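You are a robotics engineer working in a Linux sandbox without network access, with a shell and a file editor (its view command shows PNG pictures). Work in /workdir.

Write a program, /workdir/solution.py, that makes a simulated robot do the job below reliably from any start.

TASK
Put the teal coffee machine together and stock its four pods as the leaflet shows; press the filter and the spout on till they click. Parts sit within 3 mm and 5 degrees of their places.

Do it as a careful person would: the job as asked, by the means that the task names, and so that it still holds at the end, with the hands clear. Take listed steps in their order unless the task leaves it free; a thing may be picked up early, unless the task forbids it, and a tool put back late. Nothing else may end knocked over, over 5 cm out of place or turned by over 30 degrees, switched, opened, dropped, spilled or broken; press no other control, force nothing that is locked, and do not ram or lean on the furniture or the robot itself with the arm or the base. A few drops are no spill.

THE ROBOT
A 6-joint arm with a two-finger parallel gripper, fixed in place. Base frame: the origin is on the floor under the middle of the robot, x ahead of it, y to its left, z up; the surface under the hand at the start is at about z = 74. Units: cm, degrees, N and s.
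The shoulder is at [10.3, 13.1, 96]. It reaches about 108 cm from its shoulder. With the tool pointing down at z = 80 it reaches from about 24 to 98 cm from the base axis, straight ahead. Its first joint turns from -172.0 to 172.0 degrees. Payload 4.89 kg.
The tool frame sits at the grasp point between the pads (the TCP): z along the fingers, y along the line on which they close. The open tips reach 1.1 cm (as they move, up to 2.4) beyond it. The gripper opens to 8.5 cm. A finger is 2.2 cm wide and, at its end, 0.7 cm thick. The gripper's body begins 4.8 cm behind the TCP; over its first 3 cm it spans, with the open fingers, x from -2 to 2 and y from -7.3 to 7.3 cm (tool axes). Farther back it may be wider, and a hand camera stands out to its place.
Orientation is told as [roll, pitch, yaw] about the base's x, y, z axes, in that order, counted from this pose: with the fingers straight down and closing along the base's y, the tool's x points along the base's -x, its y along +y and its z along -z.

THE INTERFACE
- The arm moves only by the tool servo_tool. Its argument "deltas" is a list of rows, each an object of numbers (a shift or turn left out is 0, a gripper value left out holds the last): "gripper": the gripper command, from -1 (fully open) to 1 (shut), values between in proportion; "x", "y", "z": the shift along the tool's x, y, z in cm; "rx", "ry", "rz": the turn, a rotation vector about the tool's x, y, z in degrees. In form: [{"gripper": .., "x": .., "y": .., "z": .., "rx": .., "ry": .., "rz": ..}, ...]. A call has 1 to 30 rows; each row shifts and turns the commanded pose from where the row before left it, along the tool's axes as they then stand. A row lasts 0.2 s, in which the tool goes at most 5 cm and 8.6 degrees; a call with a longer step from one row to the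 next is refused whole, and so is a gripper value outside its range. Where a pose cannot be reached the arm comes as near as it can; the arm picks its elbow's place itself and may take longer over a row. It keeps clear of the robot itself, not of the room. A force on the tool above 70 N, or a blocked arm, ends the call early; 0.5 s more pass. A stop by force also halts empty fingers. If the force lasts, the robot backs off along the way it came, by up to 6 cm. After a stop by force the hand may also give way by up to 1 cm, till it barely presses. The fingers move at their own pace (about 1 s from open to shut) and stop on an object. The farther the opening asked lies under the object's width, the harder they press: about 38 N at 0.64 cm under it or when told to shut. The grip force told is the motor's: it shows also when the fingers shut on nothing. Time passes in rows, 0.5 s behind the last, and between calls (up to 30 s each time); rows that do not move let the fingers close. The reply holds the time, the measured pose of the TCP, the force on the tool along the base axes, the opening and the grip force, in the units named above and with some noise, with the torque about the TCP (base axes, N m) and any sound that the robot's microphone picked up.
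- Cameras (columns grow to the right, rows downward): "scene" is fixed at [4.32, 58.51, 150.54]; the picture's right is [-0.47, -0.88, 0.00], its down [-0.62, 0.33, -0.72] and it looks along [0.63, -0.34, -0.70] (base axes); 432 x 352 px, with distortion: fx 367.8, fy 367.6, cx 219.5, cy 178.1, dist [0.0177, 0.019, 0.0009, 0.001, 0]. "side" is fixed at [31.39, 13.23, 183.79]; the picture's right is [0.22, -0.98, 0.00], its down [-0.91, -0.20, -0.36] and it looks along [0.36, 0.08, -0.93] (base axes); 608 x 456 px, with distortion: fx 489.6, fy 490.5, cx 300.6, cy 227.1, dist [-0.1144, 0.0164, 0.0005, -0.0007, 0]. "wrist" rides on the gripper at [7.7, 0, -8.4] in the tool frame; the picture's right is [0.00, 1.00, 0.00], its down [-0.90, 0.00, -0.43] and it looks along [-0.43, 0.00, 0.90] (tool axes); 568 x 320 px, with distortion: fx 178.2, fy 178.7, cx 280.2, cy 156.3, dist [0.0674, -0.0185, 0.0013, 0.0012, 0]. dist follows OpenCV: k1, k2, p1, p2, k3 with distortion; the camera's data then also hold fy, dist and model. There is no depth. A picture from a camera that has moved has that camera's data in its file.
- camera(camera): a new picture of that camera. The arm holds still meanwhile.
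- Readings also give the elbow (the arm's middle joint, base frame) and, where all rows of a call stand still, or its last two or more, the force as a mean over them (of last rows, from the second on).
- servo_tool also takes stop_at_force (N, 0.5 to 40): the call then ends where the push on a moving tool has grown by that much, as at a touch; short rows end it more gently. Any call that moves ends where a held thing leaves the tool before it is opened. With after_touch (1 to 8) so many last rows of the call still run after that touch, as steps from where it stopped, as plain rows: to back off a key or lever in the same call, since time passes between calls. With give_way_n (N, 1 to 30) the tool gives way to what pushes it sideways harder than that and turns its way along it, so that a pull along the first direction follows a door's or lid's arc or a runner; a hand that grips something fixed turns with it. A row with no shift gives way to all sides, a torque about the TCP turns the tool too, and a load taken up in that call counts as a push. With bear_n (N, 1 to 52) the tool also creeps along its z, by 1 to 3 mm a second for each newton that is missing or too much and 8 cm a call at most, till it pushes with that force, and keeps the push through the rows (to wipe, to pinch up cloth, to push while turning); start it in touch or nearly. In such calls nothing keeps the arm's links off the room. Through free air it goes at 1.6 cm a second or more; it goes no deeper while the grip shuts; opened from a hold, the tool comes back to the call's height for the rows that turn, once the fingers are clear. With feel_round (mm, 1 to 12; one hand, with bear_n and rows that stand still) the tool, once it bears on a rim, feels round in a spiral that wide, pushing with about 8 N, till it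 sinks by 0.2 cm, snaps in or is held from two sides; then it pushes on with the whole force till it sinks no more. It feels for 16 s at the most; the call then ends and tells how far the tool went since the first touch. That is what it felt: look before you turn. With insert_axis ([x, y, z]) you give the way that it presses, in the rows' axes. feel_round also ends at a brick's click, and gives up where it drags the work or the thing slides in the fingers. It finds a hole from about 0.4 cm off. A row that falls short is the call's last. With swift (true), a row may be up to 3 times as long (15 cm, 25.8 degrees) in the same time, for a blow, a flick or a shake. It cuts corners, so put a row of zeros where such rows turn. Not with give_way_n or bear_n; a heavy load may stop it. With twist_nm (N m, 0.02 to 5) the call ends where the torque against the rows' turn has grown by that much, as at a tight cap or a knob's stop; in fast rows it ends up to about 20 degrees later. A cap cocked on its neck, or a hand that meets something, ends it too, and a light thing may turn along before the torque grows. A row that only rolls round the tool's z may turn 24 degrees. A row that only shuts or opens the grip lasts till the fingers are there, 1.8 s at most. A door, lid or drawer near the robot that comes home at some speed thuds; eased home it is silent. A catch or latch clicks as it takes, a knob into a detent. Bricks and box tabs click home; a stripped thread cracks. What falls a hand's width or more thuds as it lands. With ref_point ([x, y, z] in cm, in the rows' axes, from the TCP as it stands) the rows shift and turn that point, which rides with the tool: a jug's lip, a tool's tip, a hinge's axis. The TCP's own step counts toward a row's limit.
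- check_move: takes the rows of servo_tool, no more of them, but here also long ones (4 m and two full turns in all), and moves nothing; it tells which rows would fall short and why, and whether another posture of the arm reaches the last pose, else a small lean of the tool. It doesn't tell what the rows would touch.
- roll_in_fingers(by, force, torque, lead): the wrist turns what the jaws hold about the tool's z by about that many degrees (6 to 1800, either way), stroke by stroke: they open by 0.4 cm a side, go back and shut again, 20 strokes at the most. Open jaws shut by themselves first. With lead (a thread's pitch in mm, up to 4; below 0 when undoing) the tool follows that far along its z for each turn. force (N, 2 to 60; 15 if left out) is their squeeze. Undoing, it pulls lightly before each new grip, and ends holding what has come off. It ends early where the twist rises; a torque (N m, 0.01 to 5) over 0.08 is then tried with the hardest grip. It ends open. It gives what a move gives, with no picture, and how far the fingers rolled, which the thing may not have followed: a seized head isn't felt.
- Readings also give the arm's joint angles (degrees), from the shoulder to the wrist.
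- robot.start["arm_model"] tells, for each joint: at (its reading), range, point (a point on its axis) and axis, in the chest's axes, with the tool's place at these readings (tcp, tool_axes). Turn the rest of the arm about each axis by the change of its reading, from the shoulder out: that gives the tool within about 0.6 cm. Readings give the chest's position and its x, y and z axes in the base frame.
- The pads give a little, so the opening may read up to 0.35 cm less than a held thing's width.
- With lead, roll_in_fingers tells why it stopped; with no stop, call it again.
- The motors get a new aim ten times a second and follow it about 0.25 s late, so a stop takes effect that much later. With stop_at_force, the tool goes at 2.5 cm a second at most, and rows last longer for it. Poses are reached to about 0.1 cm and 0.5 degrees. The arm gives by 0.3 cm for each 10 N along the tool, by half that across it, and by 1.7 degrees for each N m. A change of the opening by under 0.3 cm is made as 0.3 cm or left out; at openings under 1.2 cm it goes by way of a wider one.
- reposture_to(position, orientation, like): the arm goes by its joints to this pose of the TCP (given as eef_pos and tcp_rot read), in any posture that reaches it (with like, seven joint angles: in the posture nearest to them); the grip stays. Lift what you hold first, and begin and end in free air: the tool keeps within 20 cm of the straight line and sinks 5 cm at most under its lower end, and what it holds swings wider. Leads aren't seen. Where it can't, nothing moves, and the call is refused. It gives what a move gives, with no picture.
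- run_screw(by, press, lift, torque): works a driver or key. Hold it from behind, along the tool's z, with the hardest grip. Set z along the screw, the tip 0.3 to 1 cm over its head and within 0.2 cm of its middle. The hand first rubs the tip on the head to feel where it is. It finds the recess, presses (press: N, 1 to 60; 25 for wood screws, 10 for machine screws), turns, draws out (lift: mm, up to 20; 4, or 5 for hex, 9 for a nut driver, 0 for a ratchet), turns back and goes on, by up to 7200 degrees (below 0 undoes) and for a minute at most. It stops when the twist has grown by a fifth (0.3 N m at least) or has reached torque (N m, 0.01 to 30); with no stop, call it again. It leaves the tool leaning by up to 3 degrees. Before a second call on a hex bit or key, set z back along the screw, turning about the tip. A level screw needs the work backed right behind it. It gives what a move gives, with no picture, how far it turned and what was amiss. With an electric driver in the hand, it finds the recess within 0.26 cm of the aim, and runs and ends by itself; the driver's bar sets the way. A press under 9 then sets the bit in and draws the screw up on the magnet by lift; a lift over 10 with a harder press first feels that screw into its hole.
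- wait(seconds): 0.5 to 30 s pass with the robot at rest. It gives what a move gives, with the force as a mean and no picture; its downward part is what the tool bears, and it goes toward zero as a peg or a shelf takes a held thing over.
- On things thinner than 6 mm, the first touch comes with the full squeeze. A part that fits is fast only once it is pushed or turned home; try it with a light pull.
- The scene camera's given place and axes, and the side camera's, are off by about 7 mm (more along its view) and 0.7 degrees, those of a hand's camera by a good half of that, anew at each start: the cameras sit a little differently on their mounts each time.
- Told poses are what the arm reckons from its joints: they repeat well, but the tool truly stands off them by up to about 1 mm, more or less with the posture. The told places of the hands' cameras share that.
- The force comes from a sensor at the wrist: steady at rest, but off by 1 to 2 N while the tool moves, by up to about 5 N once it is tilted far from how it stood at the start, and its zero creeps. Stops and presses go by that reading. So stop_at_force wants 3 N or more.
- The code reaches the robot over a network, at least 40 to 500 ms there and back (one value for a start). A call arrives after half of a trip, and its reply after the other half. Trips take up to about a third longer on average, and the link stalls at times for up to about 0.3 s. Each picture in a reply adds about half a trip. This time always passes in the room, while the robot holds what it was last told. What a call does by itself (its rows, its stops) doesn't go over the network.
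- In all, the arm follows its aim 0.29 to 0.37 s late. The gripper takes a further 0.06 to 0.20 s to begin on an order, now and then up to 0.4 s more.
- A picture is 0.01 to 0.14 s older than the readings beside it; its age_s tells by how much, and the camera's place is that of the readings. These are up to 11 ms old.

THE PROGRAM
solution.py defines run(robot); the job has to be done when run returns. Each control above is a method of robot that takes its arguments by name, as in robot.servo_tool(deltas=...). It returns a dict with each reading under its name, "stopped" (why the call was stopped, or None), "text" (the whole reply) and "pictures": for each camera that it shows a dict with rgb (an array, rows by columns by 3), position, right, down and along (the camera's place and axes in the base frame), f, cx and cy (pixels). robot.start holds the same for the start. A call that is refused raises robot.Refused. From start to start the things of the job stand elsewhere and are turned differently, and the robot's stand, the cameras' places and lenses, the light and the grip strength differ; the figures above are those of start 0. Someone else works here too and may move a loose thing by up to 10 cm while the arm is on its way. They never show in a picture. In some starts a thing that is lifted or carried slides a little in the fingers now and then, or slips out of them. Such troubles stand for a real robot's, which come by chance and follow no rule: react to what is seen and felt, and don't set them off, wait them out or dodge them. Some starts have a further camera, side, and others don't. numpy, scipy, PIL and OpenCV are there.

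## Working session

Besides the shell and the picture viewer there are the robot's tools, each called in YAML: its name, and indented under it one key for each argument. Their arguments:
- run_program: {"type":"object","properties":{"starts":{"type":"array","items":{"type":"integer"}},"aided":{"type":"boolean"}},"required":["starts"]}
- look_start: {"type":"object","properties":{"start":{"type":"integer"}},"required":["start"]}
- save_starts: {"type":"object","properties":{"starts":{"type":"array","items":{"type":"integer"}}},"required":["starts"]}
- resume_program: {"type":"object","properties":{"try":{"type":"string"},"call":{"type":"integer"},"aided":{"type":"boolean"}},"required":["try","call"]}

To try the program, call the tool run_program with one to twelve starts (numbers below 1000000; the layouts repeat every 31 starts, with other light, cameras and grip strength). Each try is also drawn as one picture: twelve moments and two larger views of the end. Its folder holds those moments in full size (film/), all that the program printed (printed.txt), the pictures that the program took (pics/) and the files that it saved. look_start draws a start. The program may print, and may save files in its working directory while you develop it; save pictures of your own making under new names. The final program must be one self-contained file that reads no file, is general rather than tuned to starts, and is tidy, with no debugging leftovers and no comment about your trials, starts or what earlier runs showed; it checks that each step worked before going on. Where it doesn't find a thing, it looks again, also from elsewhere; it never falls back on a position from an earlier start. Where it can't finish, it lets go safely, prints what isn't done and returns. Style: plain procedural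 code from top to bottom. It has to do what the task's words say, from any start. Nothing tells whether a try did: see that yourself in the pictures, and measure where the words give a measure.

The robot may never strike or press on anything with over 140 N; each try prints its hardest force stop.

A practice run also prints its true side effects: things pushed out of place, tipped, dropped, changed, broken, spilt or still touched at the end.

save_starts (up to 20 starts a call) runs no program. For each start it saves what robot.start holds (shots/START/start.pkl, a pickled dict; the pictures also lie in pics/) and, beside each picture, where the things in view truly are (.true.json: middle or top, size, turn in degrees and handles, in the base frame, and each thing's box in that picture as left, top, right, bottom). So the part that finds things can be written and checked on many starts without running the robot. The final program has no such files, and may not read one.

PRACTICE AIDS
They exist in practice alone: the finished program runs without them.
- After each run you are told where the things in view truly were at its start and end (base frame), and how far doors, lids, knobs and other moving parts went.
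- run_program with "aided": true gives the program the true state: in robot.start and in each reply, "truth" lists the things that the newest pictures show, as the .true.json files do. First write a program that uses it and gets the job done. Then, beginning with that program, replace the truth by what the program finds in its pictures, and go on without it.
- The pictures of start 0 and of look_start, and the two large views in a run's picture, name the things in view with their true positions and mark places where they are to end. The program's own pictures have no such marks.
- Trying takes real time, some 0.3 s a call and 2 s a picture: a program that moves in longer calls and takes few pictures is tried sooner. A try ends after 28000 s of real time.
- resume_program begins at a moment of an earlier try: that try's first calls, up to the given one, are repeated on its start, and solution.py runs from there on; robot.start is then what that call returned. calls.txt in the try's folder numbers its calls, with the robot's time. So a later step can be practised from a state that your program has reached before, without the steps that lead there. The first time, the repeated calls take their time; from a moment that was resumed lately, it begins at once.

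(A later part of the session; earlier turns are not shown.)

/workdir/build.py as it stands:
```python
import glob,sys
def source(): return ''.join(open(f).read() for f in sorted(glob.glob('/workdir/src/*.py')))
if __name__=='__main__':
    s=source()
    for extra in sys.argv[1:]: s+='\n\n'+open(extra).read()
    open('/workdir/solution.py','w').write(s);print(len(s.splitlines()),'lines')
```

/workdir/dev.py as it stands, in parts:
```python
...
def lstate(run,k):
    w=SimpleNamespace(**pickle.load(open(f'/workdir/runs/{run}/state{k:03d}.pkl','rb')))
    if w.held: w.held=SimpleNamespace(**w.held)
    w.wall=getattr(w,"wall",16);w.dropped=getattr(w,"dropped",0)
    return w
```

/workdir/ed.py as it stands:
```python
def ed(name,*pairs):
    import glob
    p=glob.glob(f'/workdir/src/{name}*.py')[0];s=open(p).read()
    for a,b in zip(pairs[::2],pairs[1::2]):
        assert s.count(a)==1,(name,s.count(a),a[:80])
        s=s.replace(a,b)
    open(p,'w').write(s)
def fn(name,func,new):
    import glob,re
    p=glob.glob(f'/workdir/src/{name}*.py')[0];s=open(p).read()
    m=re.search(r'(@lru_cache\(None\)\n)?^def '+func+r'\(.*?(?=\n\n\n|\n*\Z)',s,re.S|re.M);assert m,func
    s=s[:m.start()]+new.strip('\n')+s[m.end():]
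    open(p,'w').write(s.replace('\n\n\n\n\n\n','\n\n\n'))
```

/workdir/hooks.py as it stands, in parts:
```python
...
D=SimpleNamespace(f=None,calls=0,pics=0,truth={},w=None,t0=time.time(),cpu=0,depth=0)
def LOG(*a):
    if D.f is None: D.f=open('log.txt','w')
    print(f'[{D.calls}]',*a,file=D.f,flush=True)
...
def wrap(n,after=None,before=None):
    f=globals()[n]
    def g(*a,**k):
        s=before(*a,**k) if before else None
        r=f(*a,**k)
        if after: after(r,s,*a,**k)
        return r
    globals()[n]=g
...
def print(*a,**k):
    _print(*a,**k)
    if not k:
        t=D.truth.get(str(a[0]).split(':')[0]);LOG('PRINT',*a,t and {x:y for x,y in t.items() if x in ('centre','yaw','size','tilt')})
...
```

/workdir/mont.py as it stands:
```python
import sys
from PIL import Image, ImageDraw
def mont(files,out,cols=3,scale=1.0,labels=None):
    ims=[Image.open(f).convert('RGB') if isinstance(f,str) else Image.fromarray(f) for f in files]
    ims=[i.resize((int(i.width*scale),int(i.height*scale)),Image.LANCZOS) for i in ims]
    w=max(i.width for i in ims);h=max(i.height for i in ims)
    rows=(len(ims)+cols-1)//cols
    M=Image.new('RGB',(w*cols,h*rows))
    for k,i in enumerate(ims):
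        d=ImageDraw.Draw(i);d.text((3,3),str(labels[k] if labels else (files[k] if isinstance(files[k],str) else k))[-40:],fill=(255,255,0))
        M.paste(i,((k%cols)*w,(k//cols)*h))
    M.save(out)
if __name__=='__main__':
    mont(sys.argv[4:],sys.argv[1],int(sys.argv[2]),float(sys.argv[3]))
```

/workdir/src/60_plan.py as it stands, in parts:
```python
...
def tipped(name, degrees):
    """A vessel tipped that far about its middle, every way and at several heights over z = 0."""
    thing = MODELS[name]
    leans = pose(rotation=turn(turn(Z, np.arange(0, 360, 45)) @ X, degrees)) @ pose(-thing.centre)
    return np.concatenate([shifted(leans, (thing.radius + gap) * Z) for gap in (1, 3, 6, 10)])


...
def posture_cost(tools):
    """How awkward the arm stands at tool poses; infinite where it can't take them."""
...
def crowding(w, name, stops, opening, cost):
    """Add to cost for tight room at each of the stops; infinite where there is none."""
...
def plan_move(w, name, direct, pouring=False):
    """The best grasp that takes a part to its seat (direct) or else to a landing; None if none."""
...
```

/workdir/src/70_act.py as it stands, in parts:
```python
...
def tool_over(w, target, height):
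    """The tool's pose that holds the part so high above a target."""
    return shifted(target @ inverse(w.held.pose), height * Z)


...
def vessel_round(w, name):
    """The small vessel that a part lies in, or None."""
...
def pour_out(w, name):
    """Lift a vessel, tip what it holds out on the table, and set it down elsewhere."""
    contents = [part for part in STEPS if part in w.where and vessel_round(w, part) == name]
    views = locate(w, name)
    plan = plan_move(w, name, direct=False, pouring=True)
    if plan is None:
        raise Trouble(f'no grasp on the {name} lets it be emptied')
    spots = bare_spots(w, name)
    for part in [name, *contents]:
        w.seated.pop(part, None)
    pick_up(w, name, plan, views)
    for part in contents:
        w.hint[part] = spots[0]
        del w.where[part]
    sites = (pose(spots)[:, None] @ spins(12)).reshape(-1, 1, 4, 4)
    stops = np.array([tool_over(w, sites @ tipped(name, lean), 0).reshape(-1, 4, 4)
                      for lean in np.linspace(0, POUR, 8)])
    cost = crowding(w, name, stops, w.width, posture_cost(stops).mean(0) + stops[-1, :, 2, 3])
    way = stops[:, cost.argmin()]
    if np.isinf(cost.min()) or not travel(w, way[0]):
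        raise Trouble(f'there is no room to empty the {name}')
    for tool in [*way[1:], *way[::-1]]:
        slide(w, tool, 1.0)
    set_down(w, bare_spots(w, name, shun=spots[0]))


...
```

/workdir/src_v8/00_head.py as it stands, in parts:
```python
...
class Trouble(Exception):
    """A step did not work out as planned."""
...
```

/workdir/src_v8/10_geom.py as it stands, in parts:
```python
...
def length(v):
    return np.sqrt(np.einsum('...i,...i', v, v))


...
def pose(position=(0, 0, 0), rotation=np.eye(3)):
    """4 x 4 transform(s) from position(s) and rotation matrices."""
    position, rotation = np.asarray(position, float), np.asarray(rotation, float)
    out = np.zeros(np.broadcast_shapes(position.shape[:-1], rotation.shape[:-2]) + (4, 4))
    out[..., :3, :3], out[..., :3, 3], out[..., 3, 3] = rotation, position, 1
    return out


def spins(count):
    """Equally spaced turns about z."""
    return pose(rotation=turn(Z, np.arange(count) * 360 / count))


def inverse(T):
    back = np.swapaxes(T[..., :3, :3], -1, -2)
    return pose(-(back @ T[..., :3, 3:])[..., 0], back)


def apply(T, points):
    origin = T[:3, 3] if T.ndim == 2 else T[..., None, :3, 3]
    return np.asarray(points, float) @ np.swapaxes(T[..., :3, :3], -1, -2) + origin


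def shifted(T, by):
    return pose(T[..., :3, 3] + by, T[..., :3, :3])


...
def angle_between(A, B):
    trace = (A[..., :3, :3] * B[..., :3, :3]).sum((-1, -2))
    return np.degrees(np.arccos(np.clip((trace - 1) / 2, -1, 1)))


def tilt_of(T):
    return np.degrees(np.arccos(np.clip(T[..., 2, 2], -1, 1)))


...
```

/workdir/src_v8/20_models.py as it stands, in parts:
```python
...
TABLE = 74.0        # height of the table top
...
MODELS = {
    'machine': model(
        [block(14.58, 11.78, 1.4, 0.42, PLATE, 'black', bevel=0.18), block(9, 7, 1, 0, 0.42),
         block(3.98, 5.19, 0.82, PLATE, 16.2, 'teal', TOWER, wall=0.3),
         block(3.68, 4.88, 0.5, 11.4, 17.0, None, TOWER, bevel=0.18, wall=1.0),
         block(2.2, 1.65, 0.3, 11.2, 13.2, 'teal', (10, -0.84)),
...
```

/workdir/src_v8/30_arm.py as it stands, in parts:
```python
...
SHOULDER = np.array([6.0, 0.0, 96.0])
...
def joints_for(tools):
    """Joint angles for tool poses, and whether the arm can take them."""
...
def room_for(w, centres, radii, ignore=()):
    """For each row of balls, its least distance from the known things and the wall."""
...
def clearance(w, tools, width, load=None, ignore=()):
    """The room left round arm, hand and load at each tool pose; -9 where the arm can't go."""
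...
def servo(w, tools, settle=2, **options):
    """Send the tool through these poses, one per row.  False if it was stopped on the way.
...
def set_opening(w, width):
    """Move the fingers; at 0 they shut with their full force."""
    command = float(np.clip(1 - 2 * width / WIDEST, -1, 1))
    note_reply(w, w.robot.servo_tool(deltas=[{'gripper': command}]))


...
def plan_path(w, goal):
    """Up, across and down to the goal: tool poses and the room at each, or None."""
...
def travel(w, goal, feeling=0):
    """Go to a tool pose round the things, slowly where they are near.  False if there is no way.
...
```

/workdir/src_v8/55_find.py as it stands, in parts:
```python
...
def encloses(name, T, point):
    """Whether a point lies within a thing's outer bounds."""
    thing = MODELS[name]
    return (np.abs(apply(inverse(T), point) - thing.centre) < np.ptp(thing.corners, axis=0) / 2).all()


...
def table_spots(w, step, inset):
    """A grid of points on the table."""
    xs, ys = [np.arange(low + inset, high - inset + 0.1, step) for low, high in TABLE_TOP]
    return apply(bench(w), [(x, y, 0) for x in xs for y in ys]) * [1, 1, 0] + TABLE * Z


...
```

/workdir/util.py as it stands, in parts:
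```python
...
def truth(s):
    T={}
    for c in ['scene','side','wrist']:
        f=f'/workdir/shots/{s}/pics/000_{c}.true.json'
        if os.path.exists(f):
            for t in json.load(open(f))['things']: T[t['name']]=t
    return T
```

```bash
cd /workdir && cat > e93.py <<'EOF'
from ed import *
fn('70','vessel_round','''def vessel_round(w, name):
    """The small vessel that a part lies in, or None."""
    middle = apply(w.where[name], MODELS[name].centre)
    for other in ('drip tray', 'jug', 'pod box'):
        if other != name and other in w.where and encloses(other, w.where[other], middle):
            return other
    return None
''')
EOF
python3 e93.py; cat > e94.py <<'EOF'
exec(open('dev.py').read())
import re
for d in sorted(glob.glob('runs/02[45]_start*'))[int(sys.argv[1])::2]:
    run=d[5:]
    k=[int(m[1]) for m in re.finditer(r'\[(\d+)\] ===== float',open(d+'/log.txt').read())][0]
    out=[]
    for name in ('drip tray','jug','pod box'):
        w=lstate(run,k);t=time.process_time()
        p=plan_move(w,name,False,True)
        if p is None: out.append(f'{name}: NO GRASP');continue
        size=MODELS[name].radius
        spots=table_spots(w,2,size+4);room=room_for(w,(spots+2*Z)[:,None],size+4,[name])
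        cost=(np.abs(length((spots-SHOULDER)[:,:2])-60).clip(8)/2-room+length(spots-w.where[name][:3,3])/8)
        spots=spots[np.argsort(cost)[:4]]
        del w.where[name];w.seated.pop(name);w.held=SimpleNamespace(name=name,width=p.group.width,pose=inverse(p.grasp));w.width=p.group.width;w.aim=w.tool=shifted(p.pick,3*Z)
        sites=(pose(spots)[:,None]@spins(12)).reshape(-1,1,4,4)
        stops=np.array([tool_over(w,sites@tipped(name,lean),0).reshape(-1,4,4) for lean in np.linspace(0,POUR,8)])
        cost=crowding(w,name,stops,w.width,posture_cost(stops).mean(0)+stops[-1,:,2,3])
        way=stops[:,cost.argmin()]
        path=plan_path(w,way[0])
        out.append(f'{name}: c{p.cost:.0f} w{p.group.width} tilt {180-tilt_of(p.pick):.0f} '+('NO WAY' if np.isinf(cost.min()) else f'h {way[-1,2,3]-TABLE:.0f} dq {np.degrees(np.abs(np.diff(joints_for(way)[0],axis=0)).max()):.0f} path {path is not None and round(tilt_of(path[0]@w.held.pose).max())}')+f' t{time.process_time()-t:.0f}')
    print(run,' | '.join(out),flush=True)
EOF
export OMP_NUM_THREADS=1; (python3 e94.py 0 > o0.txt 2>&1 & python3 e94.py 1 > o1.txt 2>&1; wait); cat o0.txt o1.txt
```

```text
024_start414 drip tray: c16 w5.8 tilt 52 h 7 dq 38 path 21 t2 | jug: c16 w5.8 tilt 52 h 6 dq 35 path 1 t1 | pod box: c17 w5.6 tilt 67 h 5 dq 29 path 14 t3
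024_start416 drip tray: c16 w5.8 tilt 53 h 7 dq 25 path 36 t1 | jug: c16 w5.8 tilt 53 h 6 dq 25 path 9 t1 | pod box: c17 w5.6 tilt 60 h 6 dq 27 path 17 t2
024_start418 drip tray: c15 w5.8 tilt 53 h 7 dq 26 path 28 t1 | jug: c16 w5.8 tilt 53 h 6 dq 26 path 6 t1 | pod box: c17 w5.6 tilt 68 h 5 dq 31 path 10 t1
024_start420 drip tray: c17 w5.8 tilt 52 h 7 dq 26 path 62 t3 | jug: c16 w5.8 tilt 75 h 6 dq 27 path 0 t1 | pod box: c17 w5.6 tilt 75 h 7 dq 29 path 0 t1
024_start422 drip tray: c18 w5.8 tilt 37 h 9 dq 26 path 40 t2 | jug: c16 w5.8 tilt 52 h 6 dq 33 path 36 t2 | pod box: c18 w5.6 tilt 60 h 9 dq 34 path 2 t1
024_start424 drip tray: c15 w5.8 tilt 53 h 7 dq 38 path 15 t1 | jug: c16 w5.8 tilt 53 h 6 dq 35 path 0 t1 | pod box: c17 w5.6 tilt 68 h 5 dq 35 path 3 t1
025_start426 drip tray: c15 w5.8 tilt 53 h 7 dq 26 path 28 t1 | jug: c16 w5.8 tilt 53 h 6 dq 25 path 24 t1 | pod box: c17 w5.6 tilt 68 h 5 dq 30 path 10 t2
025_start428 drip tray: c15 w5.8 tilt 52 h 7 dq 36 path 19 t1 | jug: c16 w5.8 tilt 60 h 6 dq 33 path 6 t1 | pod box: c17 w5.6 tilt 67 h 5 dq 35 path 5 t1
025_start430 drip tray: c15 w5.8 tilt 53 h 6 dq 32 path 11 t2 | jug: c16 w5.8 tilt 52 h 6 dq 39 path 1 t1 | pod box: c17 w5.6 tilt 60 h 6 dq 24 path 7 t2
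025_start432 drip tray: c16 w5.8 tilt 53 h 7 dq 28 path 31 t1 | jug: c16 w5.8 tilt 60 h 6 dq 28 path 4 t1 | pod box: c17 w5.6 tilt 68 h 5 dq 35 path 3 t1
025_start434 drip tray: c22 w5.8 tilt 30 h 11 dq 22 path 7 t4 | jug: c16 w5.8 tilt 53 h 6 dq 27 path 9 t4 | pod box: c18 w5.6 tilt 52 h 6 dq 26 path 35 t1
025_start436 drip tray: c15 w5.8 tilt 53 h 7 dq 36 path 15 t1 | jug: c16 w5.8 tilt 53 h 6 dq 34 path 13 t1 | pod box: c17 w5.6 tilt 68 h 5 dq 35 path 3 t2
024_start415 drip tray: c16 w5.8 tilt 53 h 7 dq 27 path 32 t2 | jug: c16 w5.8 tilt 53 h 6 dq 27 path 6 t1 | pod box: c17 w5.6 tilt 68 h 5 dq 29 path 9 t4
024_start417 drip tray: c15 w5.8 tilt 52 h 7 dq 35 path 14 t1 | jug: c16 w5.8 tilt 60 h 6 dq 32 path 4 t1 | pod box: c17 w5.6 tilt 67 h 5 dq 34 path 4 t1
024_start419 drip tray: c15 w5.8 tilt 52 h 7 dq 25 path 26 t1 | jug: c16 w5.8 tilt 60 h 6 dq 36 path 0 t1 | pod box: c17 w5.6 tilt 67 h 5 dq 35 path 2 t1
024_start421 drip tray: c17 w5.8 tilt 45 h 8 dq 30 path 60 t1 | jug: c16 w5.8 tilt 75 h 6 dq 27 path 0 t0 | pod box: c17 w5.6 tilt 75 h 7 dq 28 path 0 t1
024_start423 drip tray: c15 w5.8 tilt 53 h 7 dq 23 path 27 t1 | jug: c16 w5.8 tilt 53 h 6 dq 22 path 20 t1 | pod box: c17 w5.6 tilt 68 h 5 dq 35 path 2 t1
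024_start425 drip tray: c15 w5.8 tilt 53 h 7 dq 33 path 16 t1 | jug: c16 w5.8 tilt 53 h 6 dq 30 path 2 t1 | pod box: c17 w5.6 tilt 68 h 5 dq 33 path 6 t1
025_start427 drip tray: c16 w5.8 tilt 53 h 7 dq 36 path 9 t3 | jug: c16 w5.8 tilt 53 h 6 dq 33 path 14 t4 | pod box: c18 w5.6 tilt 45 h 8 dq 19 path 1 t1
025_start429 drip tray: c15 w5.8 tilt 52 h 7 dq 25 path 34 t1 | jug: c16 w5.8 tilt 60 h 5 dq 36 path 0 t1 | pod box: c17 w5.6 tilt 67 h 5 dq 39 path 0 t2
025_start431 drip tray: c15 w5.8 tilt 52 h 7 dq 25 path 2 t1 | jug: c16 w5.8 tilt 60 h 5 dq 36 path 2 t1 | pod box: c17 w5.6 tilt 60 h 6 dq 27 path 1 t1
025_start433 drip tray: c15 w5.8 tilt 53 h 7 dq 37 path 12 t1 | jug: c16 w5.8 tilt 53 h 6 dq 35 path 0 t1 | pod box: c17 w5.6 tilt 68 h 5 dq 28 path 11 t2
025_start435 drip tray: c25 w5.8 tilt 23 h 15 dq 25 path 27 t2 | jug: c16 w5.8 tilt 53 h 6 dq 27 path 47 t2 | pod box: c17 w5.6 tilt 75 h 7 dq 28 path 0 t1
025_start437 drip tray: c15 w5.8 tilt 53 h 7 dq 38 path 12 t1 | jug: c16 w5.8 tilt 53 h 6 dq 23 path 5 t1 | pod box: c17 w5.6 tilt 68 h 5 dq 34 path 2 t1
```

```bash
cd /workdir && cat > e93.py <<'EOF'
from ed import *
ed('70','''    cost = crowding(w, name, stops, w.width, posture_cost(stops).mean(0) + stops[-1, :, 2, 3])
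''','''    cost = posture_cost(stops).mean(0) + stops[-1, :, 2, 3] + angle_between(stops[0], w.tool) / 30
    cost = crowding(w, name, stops, w.width, cost)
''')
EOF
python3 e93.py; cat > hooks_drop.py <<'EOF'
# ---- dev: release a part over a vessel once
_put_in=put_in
DROPS={450:('float','drip tray',(.4,1.9)),451:('float','drip tray',(-1.0,-1.8)),452:('float','jug',(.9,.3)),453:('float','pod box',(.5,1)),454:('whisk','jug',(.7,.2)),455:('float','drip tray',(.3,.3)),456:('whisk','pod box',(0,1))}
def put_in(w,name,place):
    d=DROPS.get(int(os.getcwd().split('start')[-1]))
    if d and d[0]==name and not getattr(D,'dropped',0):
        D.dropped=1
        top=MODELS[d[1]].corners[:,2].max()
        at=apply(w.where[d[1]],[*d[2],top+1.5])
        for k in spins(12):
            T=w.where['machine']@place@k;T=pose(at,T[:3,:3])
            if clearance(w,tool_over(w,T,0)[None],w.width+1)[0]>.3 and travel(w,tool_over(w,T,0)): break
        width,w.held=w.held.width,None
        set_opening(w,width+1);servo(w,[w.aim]*3)
        w.hint[name],w.dropped,w.aim=w.tool[:3,3],1.7*MODELS[name].radius,w.tool
        seat=w.where['machine']@place
        if length((w.hint[name]-seat[:3,3])[:2])<3: w.where[name]=seat
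        raise Trouble(f'the {name} was dropped for a test')
    return _put_in(w,name,place)
wrap('pour_out',lambda r,s,w,n:LOG('  poured',n,D.truth.get('float'),D.truth.get('whisk')),lambda w,n:LOG('  pouring',n))
EOF
echo "drip tray,jug,pod box,float,whisk" > subset.txt; python3 build.py hooks.py hooks_drop.py
```

```text
2126 lines
```

run_program:
  starts: [443,450,451,452,453,454,455,456]
  aided: true

```text
start 443: the program ran to its end; ended at 431 s after 150 calls; force stops 0; side effects: none; picture: runs/028_start443/film.png
truly, at the start (base frame, cm): teal coffee machine middle [76.3, 14.1, 82.5], turned -38.0 degrees; drip tray middle [51.6, 23.9, 75.5], turned -44.0 degrees; red float middle [43.8, 31.6, 75.8], turned 150.0 degrees; cup grid middle [39.9, 35.1, 75.2], turned -44.0 degrees; grey pod box middle [53.3, 49.9, 78.4], turned -44.0 degrees; grey box lid middle [59.5, 44.1, 75.5], turned -44.0 degrees; frother jug middle [46.4, 42.7, 78.1], turned -44.0 degrees; frother whisk middle [49.8, 35.7, 77.5], turned -66.0 degrees; round frother lid middle [65.8, 38.7, 75.6], turned -44.0 degrees; clear water tank middle [109.0, -4.7, 81.4], turned 126.0 degrees; black tank lid middle [102.5, -15.6, 75.5], turned -45.0 degrees; brew unit middle [102.0, 2.4, 77.7], turned -86.0 degrees; teal machine hood middle [92.8, -4.7, 76.9], turned -45.0 degrees; gold coffee pod middle [92.4, -17.9, 75.8], turned -45.0 degrees; purple coffee pod middle [83.8, -9.3, 75.8], turned -45.0 degrees; green coffee pod middle [100.9, -26.1, 75.4], turned 101.0 degrees
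truly, at the end (base frame, cm): teal coffee machine middle [76.3, 13.9, 82.5], turned -38.0 degrees; drip tray middle [79.9, 2.4, 77.3], turned -39.0 degrees; red float middle [79.9, 2.4, 78.0], turned 83.0 degrees; cup grid middle [39.9, 35.1, 75.2], turned -44.0 degrees; grey pod box middle [72.1, 25.0, 80.2], turned -38.0 degrees; grey box lid middle [59.5, 44.1, 75.5], turned -44.0 degrees; frother jug middle [72.8, 8.8, 79.9], turned -81.0 degrees; frother whisk middle [72.7, 8.8, 79.7], turned -90.0 degrees; round frother lid middle [65.8, 38.7, 75.6], turned -44.0 degrees; clear water tank middle [109.0, -4.7, 81.4], turned 126.0 degrees; black tank lid middle [102.5, -15.6, 75.5], turned -45.0 degrees; brew unit middle [102.0, 2.4, 77.7], turned -86.0 degrees; teal machine hood middle [92.8, -4.7, 76.9], turned -45.0 degrees; gold coffee pod middle [92.4, -17.9, 75.8], turned -45.0 degrees; purple coffee pod middle [83.8, -9.3, 75.8], turned -45.0 degrees; green coffee pod middle [100.9, -26.1, 75.4], turned 101.0 degrees
The machine is put together and stocked.

start 450: the program ran to its end; ended at 542 s after 182 calls; force stops 0; side effects: none; picture: runs/028_start450/film.png
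truly, at the start (base frame, cm): teal coffee machine middle [67.2, 25.3, 82.5], turned -50.0 degrees; drip tray middle [46.5, 37.6, 75.5], turned -45.0 degrees; red float middle [41.2, 40.7, 75.8], turned -76.0 degrees; cup grid middle [36.2, 48.9, 75.2], turned 52.0 degrees; grey pod box middle [48.8, 63.6, 78.4], turned -45.0 degrees; grey box lid middle [54.8, 57.6, 75.5], turned -45.0 degrees; frother jug middle [41.7, 56.6, 78.1], turned -45.0 degrees; frother whisk middle [40.9, 66.3, 77.1], turned 16.0 degrees; round frother lid middle [61.0, 52.1, 75.6], turned -45.0 degrees; clear water tank middle [109.4, 7.7, 81.4], turned -39.0 degrees; black tank lid middle [101.5, -2.0, 75.5], turned -39.0 degrees; brew unit middle [96.5, 18.9, 77.7], turned -39.0 degrees; teal machine hood middle [90.8, 7.8, 76.9], turned -39.0 degrees; gold coffee pod middle [91.7, -5.3, 75.8], turned -39.0 degrees; purple coffee pod middle [82.3, 2.4, 75.8], turned -39.0 degrees; green coffee pod middle [103.0, 13.3, 75.8], turned 44.0 degrees
truly, at the end (base frame, cm): teal coffee machine middle [67.2, 25.3, 82.5], turned -50.0 degrees; drip tray middle [68.4, 13.2, 77.3], turned -50.0 degrees; red float middle [68.3, 13.2, 78.0], turned -136.0 degrees; cup grid middle [36.2, 48.9, 75.2], turned 52.0 degrees; grey pod box middle [65.4, 37.0, 80.2], turned -50.0 degrees; grey box lid middle [54.8, 57.6, 75.5], turned -45.0 degrees; frother jug middle [62.8, 20.8, 79.9], turned -73.0 degrees; frother whisk middle [62.9, 20.8, 79.7], turned -32.0 degrees; round frother lid middle [61.0, 52.1, 75.6], turned -45.0 degrees; clear water tank middle [109.4, 7.7, 81.4], turned -39.0 degrees; black tank lid middle [101.5, -2.0, 75.5], turned -39.0 degrees; brew unit middle [96.5, 18.9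, 77.7], turned -39.0 degrees; teal machine hood middle [90.8, 7.8, 76.9], turned -39.0 degrees; gold coffee pod middle [91.7, -5.3, 75.8], turned -39.0 degrees; purple coffee pod middle [82.3, 2.4, 75.8], turned -39.0 degrees; green coffee pod middle [103.0, 13.3, 75.8], turned 44.0 degrees
float: the float was dropped for a test; trying again
The machine is put together and stocked.

start 451: the program ran to its end; ended at 478 s after 179 calls; force stops 0; side effects: none; picture: runs/028_start451/film.png
truly, at the start (base frame, cm): teal coffee machine middle [61.9, 20.9, 82.5], turned 49.0 degrees; drip tray middle [42.4, 33.0, 75.5], turned -37.0 degrees; red float middle [36.3, 38.4, 75.8], turned -169.0 degrees; cup grid middle [29.4, 42.8, 75.2], turned -37.0 degrees; grey pod box middle [41.0, 59.0, 78.4], turned -37.0 degrees; grey box lid middle [47.8, 53.9, 75.5], turned -37.0 degrees; frother jug middle [35.0, 51.1, 78.1], turned -37.0 degrees; frother whisk middle [41.4, 46.2, 77.5], turned -37.0 degrees; round frother lid middle [54.7, 49.3, 75.6], turned -37.0 degrees; clear water tank middle [106.8, 7.0, 81.4], turned -41.0 degrees; black tank lid middle [98.6, -2.4, 75.5], turned -41.0 degrees; brew unit middle [94.3, 18.6, 77.7], turned -41.0 degrees; teal machine hood middle [88.2, 7.7, 76.9], turned -41.0 degrees; gold coffee pod middle [88.7, -5.5, 75.8], turned -41.0 degrees; purple coffee pod middle [79.5, 2.5, 75.8], turned -41.0 degrees; green coffee pod middle [93.3, -9.5, 75.8], turned -41.0 degrees
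truly, at the end (base frame, cm): teal coffee machine middle [61.9, 20.9, 82.5], turned 49.0 degrees; drip tray middle [73.6, 23.9, 77.3], turned 49.0 degrees; red float middle [73.6, 24.0, 78.0], turned -144.0 degrees; cup grid middle [29.4, 42.8, 75.2], turned -37.0 degrees; grey pod box middle [50.5, 17.4, 80.2], turned -131.0 degrees; grey box lid middle [47.8, 53.9, 75.5], turned -37.0 degrees; frother jug middle [66.9, 17.1, 79.9], turned -78.0 degrees; frother whisk middle [66.9, 17.0, 79.7], turned -77.0 degrees; round frother lid middle [54.7, 49.3, 75.6], turned -37.0 degrees; clear water tank middle [106.8, 7.0, 81.4], turned -41.0 degrees; black tank lid middle [98.6, -2.4, 75.5], turned -41.0 degrees; brew unit middle [94.3, 18.6, 77.7], turned -41.0 degrees; teal machine hood middle [88.2, 7.7, 76.9], turned -41.0 degrees; gold coffee pod middle [88.7, -5.5, 75.8], turned -41.0 degrees; purple coffee pod middle [79.5, 2.5, 75.8], turned -41.0 degrees; green coffee pod middle [93.3, -9.5, 75.8], turned -41.0 degrees
float: the float was dropped for a test; trying again
The machine is put together and stocked.

start 452: the program ran to its end; ended at 1299 s after 441 calls; force stops 0; side effects: none; picture: runs/028_start452/film.png
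truly, at the start (base frame, cm): teal coffee machine middle [69.0, 14.4, 82.5], turned 23.0 degrees; drip tray middle [53.6, 30.5, 75.5], turned -45.0 degrees; red float middle [65.0, 38.0, 75.8], turned -23.0 degrees; cup grid middle [44.0, 41.9, 75.2], turned -41.0 degrees; grey pod box middle [55.9, 56.6, 78.4], turned -45.0 degrees; grey box lid middle [61.9, 50.6, 75.5], turned -45.0 degrees; frother jug middle [48.8, 49.5, 78.1], turned -45.0 degrees; frother whisk middle [33.9, 43.6, 77.1], turned 79.0 degrees; round frother lid middle [68.1, 45.0, 75.6], turned -45.0 degrees; clear water tank middle [113.7, -2.3, 81.4], turned -55.0 degrees; black tank lid middle [103.5, -9.4, 75.5], turned -55.0 degrees; brew unit middle [105.5, 10.8, 77.7], turned 113.0 degrees; teal machine hood middle [95.8, 2.9, 76.9], turned -55.0 degrees; gold coffee pod middle [98.5, -4.6, 75.8], turned 41.0 degrees; purple coffee pod middle [86.2, -0.1, 75.8], turned -55.0 degrees; green coffee pod middle [96.7, -15.0, 75.8], turned -55.0 degrees
truly, at the end (base frame, cm): teal coffee machine middle [69.0, 14.4, 82.5], turned 23.0 degrees; drip tray middle [80.9, 12.1, 77.3], turned 24.0 degrees; red float middle [80.9, 12.1, 78.0], turned 145.0 degrees; cup grid middle [44.0, 41.9, 75.2], turned -41.0 degrees; grey pod box middle [57.1, 16.0, 80.2], turned -157.0 degrees; grey box lid middle [61.9, 50.6, 75.5], turned -45.0 degrees; frother jug middle [72.0, 9.0, 79.9], turned 172.0 degrees; frother whisk middle [72.0, 9.1, 79.7], turned 27.0 degrees; round frother lid middle [68.1, 45.0, 75.6], turned -45.0 degrees; clear water tank middle [113.7, -2.3, 81.4], turned -55.0 degrees; black tank lid middle [103.5, -9.4, 75.5], turned -55.0 degrees; brew unit middle [105.5, 10.8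, 77.7], turned 113.0 degrees; teal machine hood middle [95.8, 2.9, 76.9], turned -55.0 degrees; gold coffee pod middle [98.5, -4.6, 75.8], turned 41.0 degrees; purple coffee pod middle [86.2, -0.1, 75.8], turned -55.0 degrees; green coffee pod middle [96.7, -15.0, 75.8], turned -55.0 degrees
float: the float was dropped for a test; trying again
float: the jug slipped out of the fingers; trying again
The machine is put together and stocked.

start 453: the program ran to its end; ended at 1102 s after 417 calls; force stops 0; side effects: none; picture: runs/028_start453/film.png
truly, at the start (base frame, cm): teal coffee machine middle [71.0, 31.8, 82.5], turned 34.0 degrees; drip tray middle [49.3, 41.7, 75.5], turned -47.0 degrees; red float middle [47.5, 52.5, 75.8], turned -73.0 degrees; cup grid middle [38.2, 53.7, 75.2], turned -47.0 degrees; grey pod box middle [52.6, 67.6, 78.4], turned -47.0 degrees; grey box lid middle [58.3, 61.4, 75.5], turned -47.0 degrees; frother jug middle [45.2, 60.8, 78.1], turned -47.0 degrees; frother whisk middle [52.8, 54.1, 77.5], turned -22.0 degrees; round frother lid middle [64.4, 55.7, 75.6], turned -47.0 degrees; clear water tank middle [107.8, 11.0, 81.4], turned -45.0 degrees; black tank lid middle [99.0, 2.1, 75.5], turned -45.0 degrees; brew unit middle [96.2, 23.3, 77.7], turned -45.0 degrees; teal machine hood middle [89.3, 12.9, 76.9], turned -45.0 degrees; gold coffee pod middle [92.1, -5.0, 75.8], turned -9.0 degrees; purple coffee pod middle [93.8, 6.3, 75.8], turned -42.0 degrees; green coffee pod middle [102.0, -4.1, 75.4], turned -41.0 degrees
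truly, at the end (base frame, cm): teal coffee machine middle [71.0, 31.8, 82.5], turned 34.0 degrees; drip tray middle [83.0, 31.7, 77.3], turned 34.0 degrees; red float middle [82.9, 31.7, 78.0], turned 81.0 degrees; cup grid middle [38.2, 53.7, 75.2], turned -47.0 degrees; grey pod box middle [59.0, 31.3, 80.2], turned -146.0 degrees; grey box lid middle [58.3, 61.4, 75.5], turned -47.0 degrees; frother jug middle [74.8, 26.9, 79.9], turned -73.0 degrees; frother whisk middle [74.9, 26.9, 79.7], turned -48.0 degrees; round frother lid middle [64.4, 55.7, 75.6], turned -47.0 degrees; clear water tank middle [107.8, 11.0, 81.4], turned -45.0 degrees; black tank lid middle [99.0, 2.1, 75.5], turned -45.0 degrees; brew unit middle [96.2, 23.3, 77.7], turned -45.0 degrees; teal machine hood middle [89.3, 12.9, 76.9], turned -45.0 degrees; gold coffee pod middle [92.1, -5.0, 75.8], turned -9.0 degrees; purple coffee pod middle [93.8, 6.3, 75.8], turned -42.0 degrees; green coffee pod middle [102.0, -4.1, 75.4], turned -41.0 degrees
jug: the jug is no longer where it was; trying again
float: the float was dropped for a test; trying again
The machine is put together and stocked.

start 454: the program ran to its end; ended at 798 s after 303 calls; force stops 0; side effects: none; picture: runs/028_start454/film.png
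truly, at the start (base frame, cm): teal coffee machine middle [68.3, 28.0, 82.5], turned -48.0 degrees; drip tray middle [46.5, 37.6, 75.5], turned -45.0 degrees; red float middle [49.4, 53.9, 75.8], turned 148.0 degrees; cup grid middle [35.0, 49.1, 75.2], turned -45.0 degrees; grey pod box middle [40.5, 42.6, 78.4], turned -48.0 degrees; grey box lid middle [54.8, 57.6, 75.5], turned -45.0 degrees; frother jug middle [41.7, 56.6, 78.1], turned -45.0 degrees; frother whisk middle [30.7, 54.5, 77.1], turned 24.0 degrees; round frother lid middle [61.0, 52.1, 75.6], turned -45.0 degrees; clear water tank middle [106.8, 9.6, 81.4], turned -47.0 degrees; black tank lid middle [97.8, 3.1, 75.5], turned -143.0 degrees; brew unit middle [95.6, 22.5, 77.7], turned -47.0 degrees; teal machine hood middle [88.3, 12.3, 76.9], turned -47.0 degrees; gold coffee pod middle [87.4, -0.8, 75.8], turned -47.0 degrees; purple coffee pod middle [79.2, 8.1, 75.8], turned -47.0 degrees; green coffee pod middle [91.5, -5.3, 75.8], turned -47.0 degrees
truly, at the end (base frame, cm): teal coffee machine middle [68.3, 28.0, 82.5], turned -48.0 degrees; drip tray middle [69.8, 16.1, 77.3], turned 132.0 degrees; red float middle [69.8, 16.1, 78.0], turned 130.0 degrees; cup grid middle [35.0, 49.1, 75.2], turned -45.0 degrees; grey pod box middle [66.0, 39.8, 80.2], turned -48.0 degrees; grey box lid middle [54.8, 57.6, 75.5], turned -45.0 degrees; frother jug middle [64.0, 23.5, 79.9], turned 169.0 degrees; frother whisk middle [64.0, 23.5, 79.7], turned -86.0 degrees; round frother lid middle [61.0, 52.1, 75.6], turned -45.0 degrees; clear water tank middle [106.8, 9.6, 81.4], turned -47.0 degrees; black tank lid middle [97.8, 3.1, 75.5], turned -143.0 degrees; brew unit middle [95.6, 22.5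, 77.7], turned -47.0 degrees; teal machine hood middle [88.3, 12.3, 76.9], turned -47.0 degrees; gold coffee pod middle [87.4, -0.8, 75.8], turned -47.0 degrees; purple coffee pod middle [79.2, 8.1, 75.8], turned -47.0 degrees; green coffee pod middle [91.5, -5.3, 75.8], turned -47.0 degrees
whisk: the whisk was dropped for a test; trying again
whisk: the jug slipped out of the fingers; trying again
The machine is put together and stocked.

start 455: the program ran to its end; ended at 939 s after 368 calls; force stops 0; side effects: none; picture: runs/028_start455/film.png
truly, at the start (base frame, cm): teal coffee machine middle [67.9, 27.3, 82.5], turned -43.0 degrees; drip tray middle [46.5, 37.6, 75.5], turned -45.0 degrees; red float middle [44.7, 44.4, 75.8], turned 118.0 degrees; cup grid middle [37.8, 48.4, 75.2], turned -34.0 degrees; grey pod box middle [48.8, 63.6, 78.4], turned -45.0 degrees; grey box lid middle [54.8, 57.6, 75.5], turned -45.0 degrees; frother jug middle [41.7, 56.6, 78.1], turned -45.0 degrees; frother whisk middle [47.4, 50.9, 77.5], turned -45.0 degrees; round frother lid middle [61.0, 52.1, 75.6], turned -45.0 degrees; clear water tank middle [103.8, 6.9, 81.4], turned -48.0 degrees; black tank lid middle [94.6, -1.6, 75.5], turned -48.0 degrees; brew unit middle [92.4, 18.6, 77.7], turned -88.0 degrees; teal machine hood middle [85.4, 9.7, 76.9], turned -48.0 degrees; gold coffee pod middle [87.4, 1.3, 75.8], turned 52.0 degrees; purple coffee pod middle [76.2, 5.5, 75.8], turned -48.0 degrees; green coffee pod middle [88.5, -7.9, 75.8], turned -48.0 degrees
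truly, at the end (base frame, cm): teal coffee machine middle [67.9, 27.3, 82.5], turned -43.0 degrees; drip tray middle [70.6, 15.6, 77.3], turned -43.0 degrees; red float middle [70.5, 15.6, 78.0], turned -98.0 degrees; cup grid middle [37.8, 48.4, 75.2], turned -34.0 degrees; grey pod box middle [64.7, 38.8, 80.2], turned -43.0 degrees; grey box lid middle [54.8, 57.6, 75.5], turned -45.0 degrees; frother jug middle [64.0, 22.4, 79.9], turned -88.0 degrees; frother whisk middle [64.0, 22.4, 79.7], turned -73.0 degrees; round frother lid middle [61.0, 52.1, 75.6], turned -45.0 degrees; clear water tank middle [103.8, 6.9, 81.4], turned -48.0 degrees; black tank lid middle [94.6, -1.6, 75.5], turned -48.0 degrees; brew unit middle [92.4, 18.6, 77.7], turned -88.0 degrees; teal machine hood middle [85.4, 9.7, 76.9], turned -48.0 degrees; gold coffee pod middle [87.4, 1.3, 75.8], turned 52.0 degrees; purple coffee pod middle [76.2, 5.5, 75.8], turned -48.0 degrees; green coffee pod middle [88.5, -7.9, 75.8], turned -48.0 degrees
float: the float is no longer where it was; trying again
float: the float was dropped for a test; trying again
The machine is put together and stocked.

start 456: the program ran to its end; ended at 6117 s after 2007 calls; force stops 0; side effects: none; picture: runs/028_start456/film.png
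truly, at the start (base frame, cm): teal coffee machine middle [78.3, 29.5, 82.5], turned -43.0 degrees; drip tray middle [55.0, 39.0, 75.5], turned 53.0 degrees; red float middle [49.4, 65.8, 75.4], turned -64.0 degrees; cup grid middle [43.5, 45.6, 75.3], turned -40.0 degrees; grey pod box middle [55.9, 63.6, 78.4], turned -45.0 degrees; grey box lid middle [61.9, 57.6, 75.5], turned -45.0 degrees; frother jug middle [49.5, 55.3, 78.1], turned -45.0 degrees; frother whisk middle [51.5, 48.2, 77.5], turned -38.0 degrees; round frother lid middle [68.1, 52.1, 75.6], turned -45.0 degrees; clear water tank middle [114.4, 5.0, 81.4], turned -53.0 degrees; black tank lid middle [104.4, -2.4, 75.5], turned -53.0 degrees; brew unit middle [104.7, 19.0, 77.7], turned -53.0 degrees; teal machine hood middle [96.4, 9.7, 76.9], turned -53.0 degrees; gold coffee pod middle [94.0, -3.3, 75.8], turned -53.0 degrees; purple coffee pod middle [86.8, 6.5, 75.8], turned -53.0 degrees; green coffee pod middle [97.7, -8.2, 75.8], turned -53.0 degrees
truly, at the end (base frame, cm): teal coffee machine middle [78.3, 29.5, 82.5], turned -43.0 degrees; drip tray middle [80.9, 17.7, 77.3], turned 137.0 degrees; red float middle [80.9, 17.6, 78.0], turned -62.0 degrees; cup grid middle [43.5, 45.6, 75.3], turned -40.0 degrees; grey pod box middle [75.2, 41.0, 80.2], turned -43.0 degrees; grey box lid middle [61.9, 57.6, 75.5], turned -45.0 degrees; frother jug middle [74.5, 24.7, 79.9], turned -40.0 degrees; frother whisk middle [74.2, 40.5, 79.7], turned -58.0 degrees; round frother lid middle [68.1, 52.1, 75.6], turned -45.0 degrees; clear water tank middle [114.4, 5.0, 81.4], turned -53.0 degrees; black tank lid middle [104.4, -2.4, 75.5], turned -53.0 degrees; brew unit middle [104.3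, 16.0, 77.7], turned -50.0 degrees; teal machine hood middle [96.4, 9.7, 76.9], turned -53.0 degrees; gold coffee pod middle [94.0, -3.3, 75.8], turned -53.0 degrees; purple coffee pod middle [86.8, 6.5, 75.8], turned -53.0 degrees; green coffee pod middle [97.7, -8.2, 75.8], turned -53.0 degrees
whisk: the whisk was dropped for a test; trying again
whisk: something else was taken for the whisk; trying again
whisk: the fingers did not close on the whisk; trying again
whisk: the whisk is no longer where it was; trying again
whisk: the fingers did not close on the whisk; trying again
whisk: the jug slipped out of the fingers; trying again
whisk: the whisk is no longer where it was; trying again
whisk: the whisk is no longer where it was; trying again
whisk: the jug could not be set down; trying again
whisk: there is no way to the whisk; trying again
whisk: the whisk was not found; trying again
whisk: the whisk was not found; trying again
whisk: the whisk was not found; trying again
whisk: the whisk was not found; trying again
whisk: the whisk was not found; trying again
Giving up: the whisk could not be put in
Not done: whisk
```

```bash
cd /workdir; for s in 452 454; do echo "## $s"; grep -n -A14 "pouring" runs/028_start$s/log.txt | cut -c1-230; done; echo; grep -E "END" runs/028_start4*/log.txt | cut -c1-200
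```

```text
## 452
48:[214]   pouring jug
49-[217]   confirm True [  0.7  357.27] moved [ 0.09 -0.07  0.1 ] z 76.37 err [ 0.04 -0.02  0.18]
50:[217]   plan {'direct': False, 'pouring': True} cost 15.5 width 5.8 skew 0 tcp [ 0.   -1.43  5.34] pick tilt 75 put tilt False cpu 0.1
51-[226]   confirm True [  0.65 434.89] moved [-0.04 -0.02 -0.15] z 76.22 err [ 0.01 -0.04  0.03]
52-[231]   picked w 5.73 held-plan [ 0.07  0.03  0.    0.25 -0.07  0.3 ] err [ 0.02 -0.06  0.03]
53-[252]     21 F [-0.8, 0.0, 0.7] M [-0.03, -0.09, 0.02] w 0.51 at [ -9.01 -42.33   4.02] | stopped in row 12: the held thing left the tool
54-[253] PRINT float: the jug slipped out of the fingers; trying again {'centre': [76.3, -9.8, 75.4], 'size': [1.6, 1.6, 2.8], 'yaw': 113.0, 'tilt': 180}
55-[256]   machine True [ 0.03 -0.03  0.04  0.02  0.01 -0.14] [   0.6  2434.23] err [0.06 0.01 0.1 ] yaw 0.5
56-[256] ===== jug clock 761.8 real 848
57-[256]   search jug [ 84.89 -32.52  83.66] {}
58-[281]   wedged jug [(0.43, [87.2, -26.9, 76.9], 91), (0.43, [87.2, -26.9, 76.9], 91), (0.43, [87.2, -26.9, 77.0], 91)] cpu 25
59-[281]   search -> jug True [ 84.   -28.81  77.04] tilt 91.0 [  0.72 735.  ]
60-[290]   study [   0.73 1266.98] dark 0.15 up [ 0.06  1.   -0.   76.95] turned 2.0
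61-[290]   plan {'direct': True} cost 6.3 width 5.8 skew 0 tcp [ 0.   -1.22  3.72] pick tilt 33 put tilt 60 cpu 1.1
62-[294]   confirm True [  0.78 511.38] moved [-0.02 -0.01  0.01] z 76.95 
63-[299]   picked w 5.79 held-plan [-0.    0.05  0.06 -0.04  0.02 -0.02] 
64-[303]   hold [ 0.01 -0.    0.01 -0.02 -0.01 -0.03] [  0.73 478.29] w 5.79 err [-0.   -0.05 -0.09]
## 454
57:[137]   pouring jug
58-[139]   confirm True [  0.77 359.96] moved [ 0.09 -0.05 -0.01] z 76.3 err [0.06 0.01 0.11]
59:[139]   plan {'direct': False, 'pouring': True} cost 15.5 width 5.8 skew 0 tcp [ 0.   -0.88  4.22] pick tilt 60 put tilt False cpu 0.1
60-[148]   confirm True [  0.72 232.7 ] moved [-0.06  0.06 -0.01] z 76.3 err [0.02 0.06 0.11]
61-[153]   picked w 5.72 held-plan [ 0.06  0.05 -0.   -0.22 -0.1   0.39] err [-0.1   0.08  0.04]
62-[175]     26 F [0.0, 0.8, 0.0] M [-0.13, -0.02, 0.06] w 1.01 at [ 13.06 -17.29  11.28] | stopped in row 22: the held thing left the tool
63-[176] PRINT whisk: the jug slipped out of the fingers; trying again {'centre': [76.4, -6.5, 75.2], 'size': [3.8, 3.8, 6.2], 'yaw': -120.0, 'tilt': 101}
64-[179]   machine True [ 0.04  0.02 -0.02 -0.06  0.11  0.  ] [   0.49 2468.07] err [-0.01  0.04  0.11] yaw -0.1
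65-[179] ===== jug clock 466.6 real 601
66-[179]   search jug [57.12  1.44 90.92] {}
67-[190]   search -> jug True [47.1  -3.26 76.89] tilt 90.0 [  0.65 736.49]
68-[200]   study [   0.74 1286.22] dark 0.09 up [ 0.88  0.48  0.   76.88] turned 180.0
69-[200]   plan {'direct': True} cost 6.1 width 5.8 skew 0 tcp [ 0.   -1.19  6.15] pick tilt 22 put tilt 68 cpu 1.8
70-[203]   confirm True [  0.76 297.51] moved [ 0.01 -0.01  0.01] z 76.89 
71-[208]   picked w 5.72 held-plan [-0.08  0.06  0.01 -0.09  0.08  0.01] 
72-[211]   hold [-0.    0.    0.01 -0.01  0.03  0.03] [  0.77 254.89] w 5.72 err [0.06 0.02 0.14]
73-[211]   machine True [-0.06 -0.01 -0.04  0.11 -0.18  0.03] [   0.53 1691.64] err [-0.09  0.09  0.07] yaw -0.0

runs/028_start443/log.txt:[150] END ['drip tray', 'jug', 'pod box', 'float', 'whisk'] real 503 cpu 38
runs/028_start450/log.txt:[182] END ['drip tray', 'jug', 'pod box', 'float', 'whisk'] real 616 cpu 46
runs/028_start451/log.txt:[179] END ['drip tray', 'jug', 'pod box', 'float', 'whisk'] real 548 cpu 52
runs/028_start452/log.txt:[441] END ['drip tray', 'pod box', 'jug', 'float', 'whisk'] real 1522 cpu 179
runs/028_start453/log.txt:[417] END ['drip tray', 'jug', 'pod box', 'float', 'whisk'] real 1357 cpu 145
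runs/028_start454/log.txt:[303] END ['drip tray', 'pod box', 'float', 'jug', 'whisk'] real 996 cpu 87
runs/028_start455/log.txt:[368] END ['jug', 'pod box', 'drip tray', 'float', 'whisk'] real 1160 cpu 86
runs/028_start456/log.txt:[2007] END ['drip tray', 'pod box', 'float', 'jug'] real 7129 cpu 1587
```

```bash
cd /workdir && grep -A60 "dropped for a test" runs/028_start456/log.txt | grep -v -E "machine True" | cut -c1-210 | head -56; grep -E "hold|picked" runs/028_start443/log.txt | tail -5 | cut -c1-200
```

```text
[129] PRINT whisk: the whisk was dropped for a test; trying again {'centre': [74.2, 40.5, 79.7], 'size': [3.8, 3.8, 6.2], 'yaw': -58.0, 'tilt': 0}
[132] ===== whisk clock 341.8 real 431
[132]   search whisk [74.52 40.28 93.2 ] {}
[158]   wedged whisk [(-0.06, [64.3, 31.6, 79.5], 12), (-0.02, [74.2, 39.4, 81.2], 173), (-0.01, [72.3, 40.0, 80.3], 161)] cpu 30
[391]   search -> whisk True [74.21 23.67 82.81] tilt 162.0 [  0.49 322.86]
[401]   study [  0.32 518.02] dark 0.0 up [-0.03  0.15 -0.99 83.18] turned 9.0
[401]   plan {'direct': True} None
[401]   plan {'direct': False} None
[401]   pouring jug
[403]   confirm True [  0.62 294.51] moved [ 0.12 -0.07 -0.13] z 76.08 err [ 0.06 -0.03 -0.11]
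[403]   plan {'direct': False, 'pouring': True} cost 15.5 width 5.8 skew 0 tcp [ 0.   -0.45  4.66] pick tilt 60 put tilt False cpu 0.2
[412]   confirm True [  0.68 241.23] moved [-0.03  0.08  0.21] z 76.28 err [0.04 0.06 0.09]
[417]   picked w 5.74 held-plan [0.14 0.05 0.1  0.19 0.03 0.01] err [-0.08  0.07 -0.02]
[441]   hold [ 0.01 -0.01 -0.    0.01 -0.05 -0.03] [  0.77 239.49] w 5.74 
[442]     27 stop_at=4 F [2.1, -0.2, 1.9] M [-0.08, 0.3, 0.16] w 5.74 at [ 32.09 -23.87  -1.27] | stopped in row 24: FORCE
[442]   let go at [ 32.09 -23.87  -1.27] tilt 20.0 F [2.1, -0.2, 1.9]
[444]   poured jug {'name': 'red float', 'centre': [80.9, 17.6, 78.0], 'size': [1.6, 1.6, 2.8], 'yaw': -62.0, 'tilt': 0, 'foot_top_z': [76.6, 79.4]} {'name': 'frother whisk', 'centre': [74.2, 40.5, 79.7], 'size
[444] ===== jug clock 1342.0 real 1712
[446]   confirm False [  0.12 352.86] moved [0. 0. 0.] z 74.92 err [-0.08  2.23  0.71]
[448]   confirm False [  0.12 350.12] moved [0. 0. 0.] z 74.92 err [-0.08  2.23  0.71]
[448]   search jug [ 81.32 -13.47  78.41] {}
[459]   search -> jug True [ 81.48 -15.67  73.91] tilt 1.0 [   0.58 1053.84]
[459]   plan {'direct': True} cost 1.1 width 5.8 skew 0 tcp [ 0.  -0.6  6.8] pick tilt 1 put tilt 0 cpu 0.2
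[462]   confirm True [  0.56 431.93] moved [-0.04 -0.01  0.02] z 73.93 err [ 0.03  0.01 -0.06]
[467]   picked w 5.74 held-plan [ 0.03  0.09 -0.04  0.05 -0.56 -0.42] err [0.01 0.09 0.  ]
[470]   hold [-0.01 -0.03  0.    0.04 -0.05 -0.01] [  0.5  379.41] w 5.74 err [-0.04  0.12 -0.01]
[472]     16 stop_at=5 F [0.5, -0.1, -0.9] M [0.03, 0.07, 0.0] w 5.74 at [0.07 0.01 0.08] | stopped in row 16: FORCE
[472]   let go at [0.07 0.01 0.08] tilt 0.2 F [0.5, -0.1, -0.9]
[477]   sits True seen [ 0.08  0.07  0.05  1.14 -0.2   0.35] TRUE off seat [0.09 0.01 0.05]
[477] ===== whisk clock 1428.3 real 1818
[477]   search whisk [58.39 11.76 74.  ] {}
[502]   wedged whisk [(-0.12, [46.5, 7.1, 76.3], 177), (-0.12, [66.5, 19.2, 78.1], 156), (-0.11, [58.0, 24.1, 78.4], 174)] cpu 34
[727]   search -> whisk True [63.53 31.15 81.47] tilt 158.0 [  0.37 422.76]
[737]   study [  0.14 724.08] dark 0.0 up [ 0.35  0.2  -0.91 80.99] turned 20.0
[737] PRINT whisk: something else was taken for the whisk; trying again {'centre': [74.2, 40.5, 79.7], 'size': [3.8, 3.8, 6.2], 'yaw': -58.0, 'tilt': 0}
[740] ===== whisk clock 2226.6 real 2810
[740]   search whisk [58.39 11.76 74.  ] {}
[766]   wedged whisk [(-0.13, [46.6, 5.7, 77.8], 171), (-0.11, [61.2, 23.9, 77.7], 148), (-0.11, [47.5, 2.2, 76.4], 157)] cpu 21
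[1023]   search -> whisk True [63.79 31.41 76.21] tilt 2.0 [  0.31 579.66]
[1023]   plan {'direct': True} cost 3.8 width 1.3 skew 0 tcp [0.   0.   7.57] pick tilt 2 put tilt 0 cpu 1.5
[1027]   confirm True [  0.33 189.  ] moved [-0.   -0.02  0.02] z 76.24 err [-10.41  -9.1   -0.36]
[1033] PRINT whisk: the fingers did not close on the whisk; trying again {'centre': [74.2, 40.5, 79.7], 'size': [3.8, 3.8, 6.2], 'yaw': -58.0, 'tilt': 0}
[1036] ===== whisk clock 3095.1 real 3583
[1036]   search whisk [58.39 11.76 74.  ] {}
[1061]   wedged whisk [(-0.14, [49.9, -0.5, 77.8], 158), (-0.13, [47.2, 4.7, 77.3], 178), (-0.11, [62.1, 18.3, 77.7], 169)] cpu 22
[1313]   search -> whisk True [63.85 31.49 76.1 ] tilt 2.0 [  0.33 546.32]
[1313]   plan {'direct': True} cost 3.8 width 1.3 skew 0 tcp [0.   0.   7.57] pick tilt 2 put tilt 0 cpu 1.0
[1316]   confirm False [  0.18 149.14] moved [0. 0. 0.] z 76.1 err [-10.44  -9.03  -0.5 ]
[1316] PRINT whisk: the whisk is no longer where it was; trying again {'centre': [74.2, 40.5, 79.7], 'size': [3.8, 3.8, 6.2], 'yaw': -58.0, 'tilt': 0}
[1319] ===== whisk clock 3951.4 real 4314
[1321]   confirm False [  0.33 159.31] moved [0. 0. 0.] z 76.1 err [-10.44  -9.03  -0.5 ]
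[1323]   confirm True [  0.34 194.59] moved [0.01 0.09 0.04] z 76.14 err [-10.34  -8.92  -0.46]
[1323]   plan {'direct': True} cost 5.7 width 1.3 skew 0 tcp [0.   0.   7.57] pick tilt 0 put tilt 0 cpu 1.3
[1328]   confirm True [  0.31 187.36] moved [-0.04 -0.09 -0.03] z 76.11 err [-10.38  -9.02  -0.49]
[1334] PRINT whisk: the fingers did not close on the whisk; trying again {'centre': [74.2, 40.5, 79.7], 'size': [3.8, 3.8, 6.2], 'yaw': -58.0, 'tilt': 0}
[89]   hold [-0.01 -0.01  0.   -0.02  0.05 -0.04] [  0.71 488.  ] w 5.61 err [0.07 0.05 0.04] yaw 0.1
[108]   picked w 1.56 held-plan [ 0.06  0.06 -0.06 -0.01  0.08 -0.07] err [-0.08  0.03  0.11]
[112]   hold [-0.  0. -0. -0. -0.  0.] [ 0.75 30.35] w 1.56 err [-0.    0.02  0.09]
[131]   picked w 1.28 held-plan [-0.1   0.08  0.01 -0.34 -0.17  0.04] err [ 0.09 -0.04  0.05]
[134]   hold [ 0.01  0.    0.01 -0.    0.08 -0.  ] [  0.52 177.76] w 1.28 err [ 0.04 -0.1   0.09]
```

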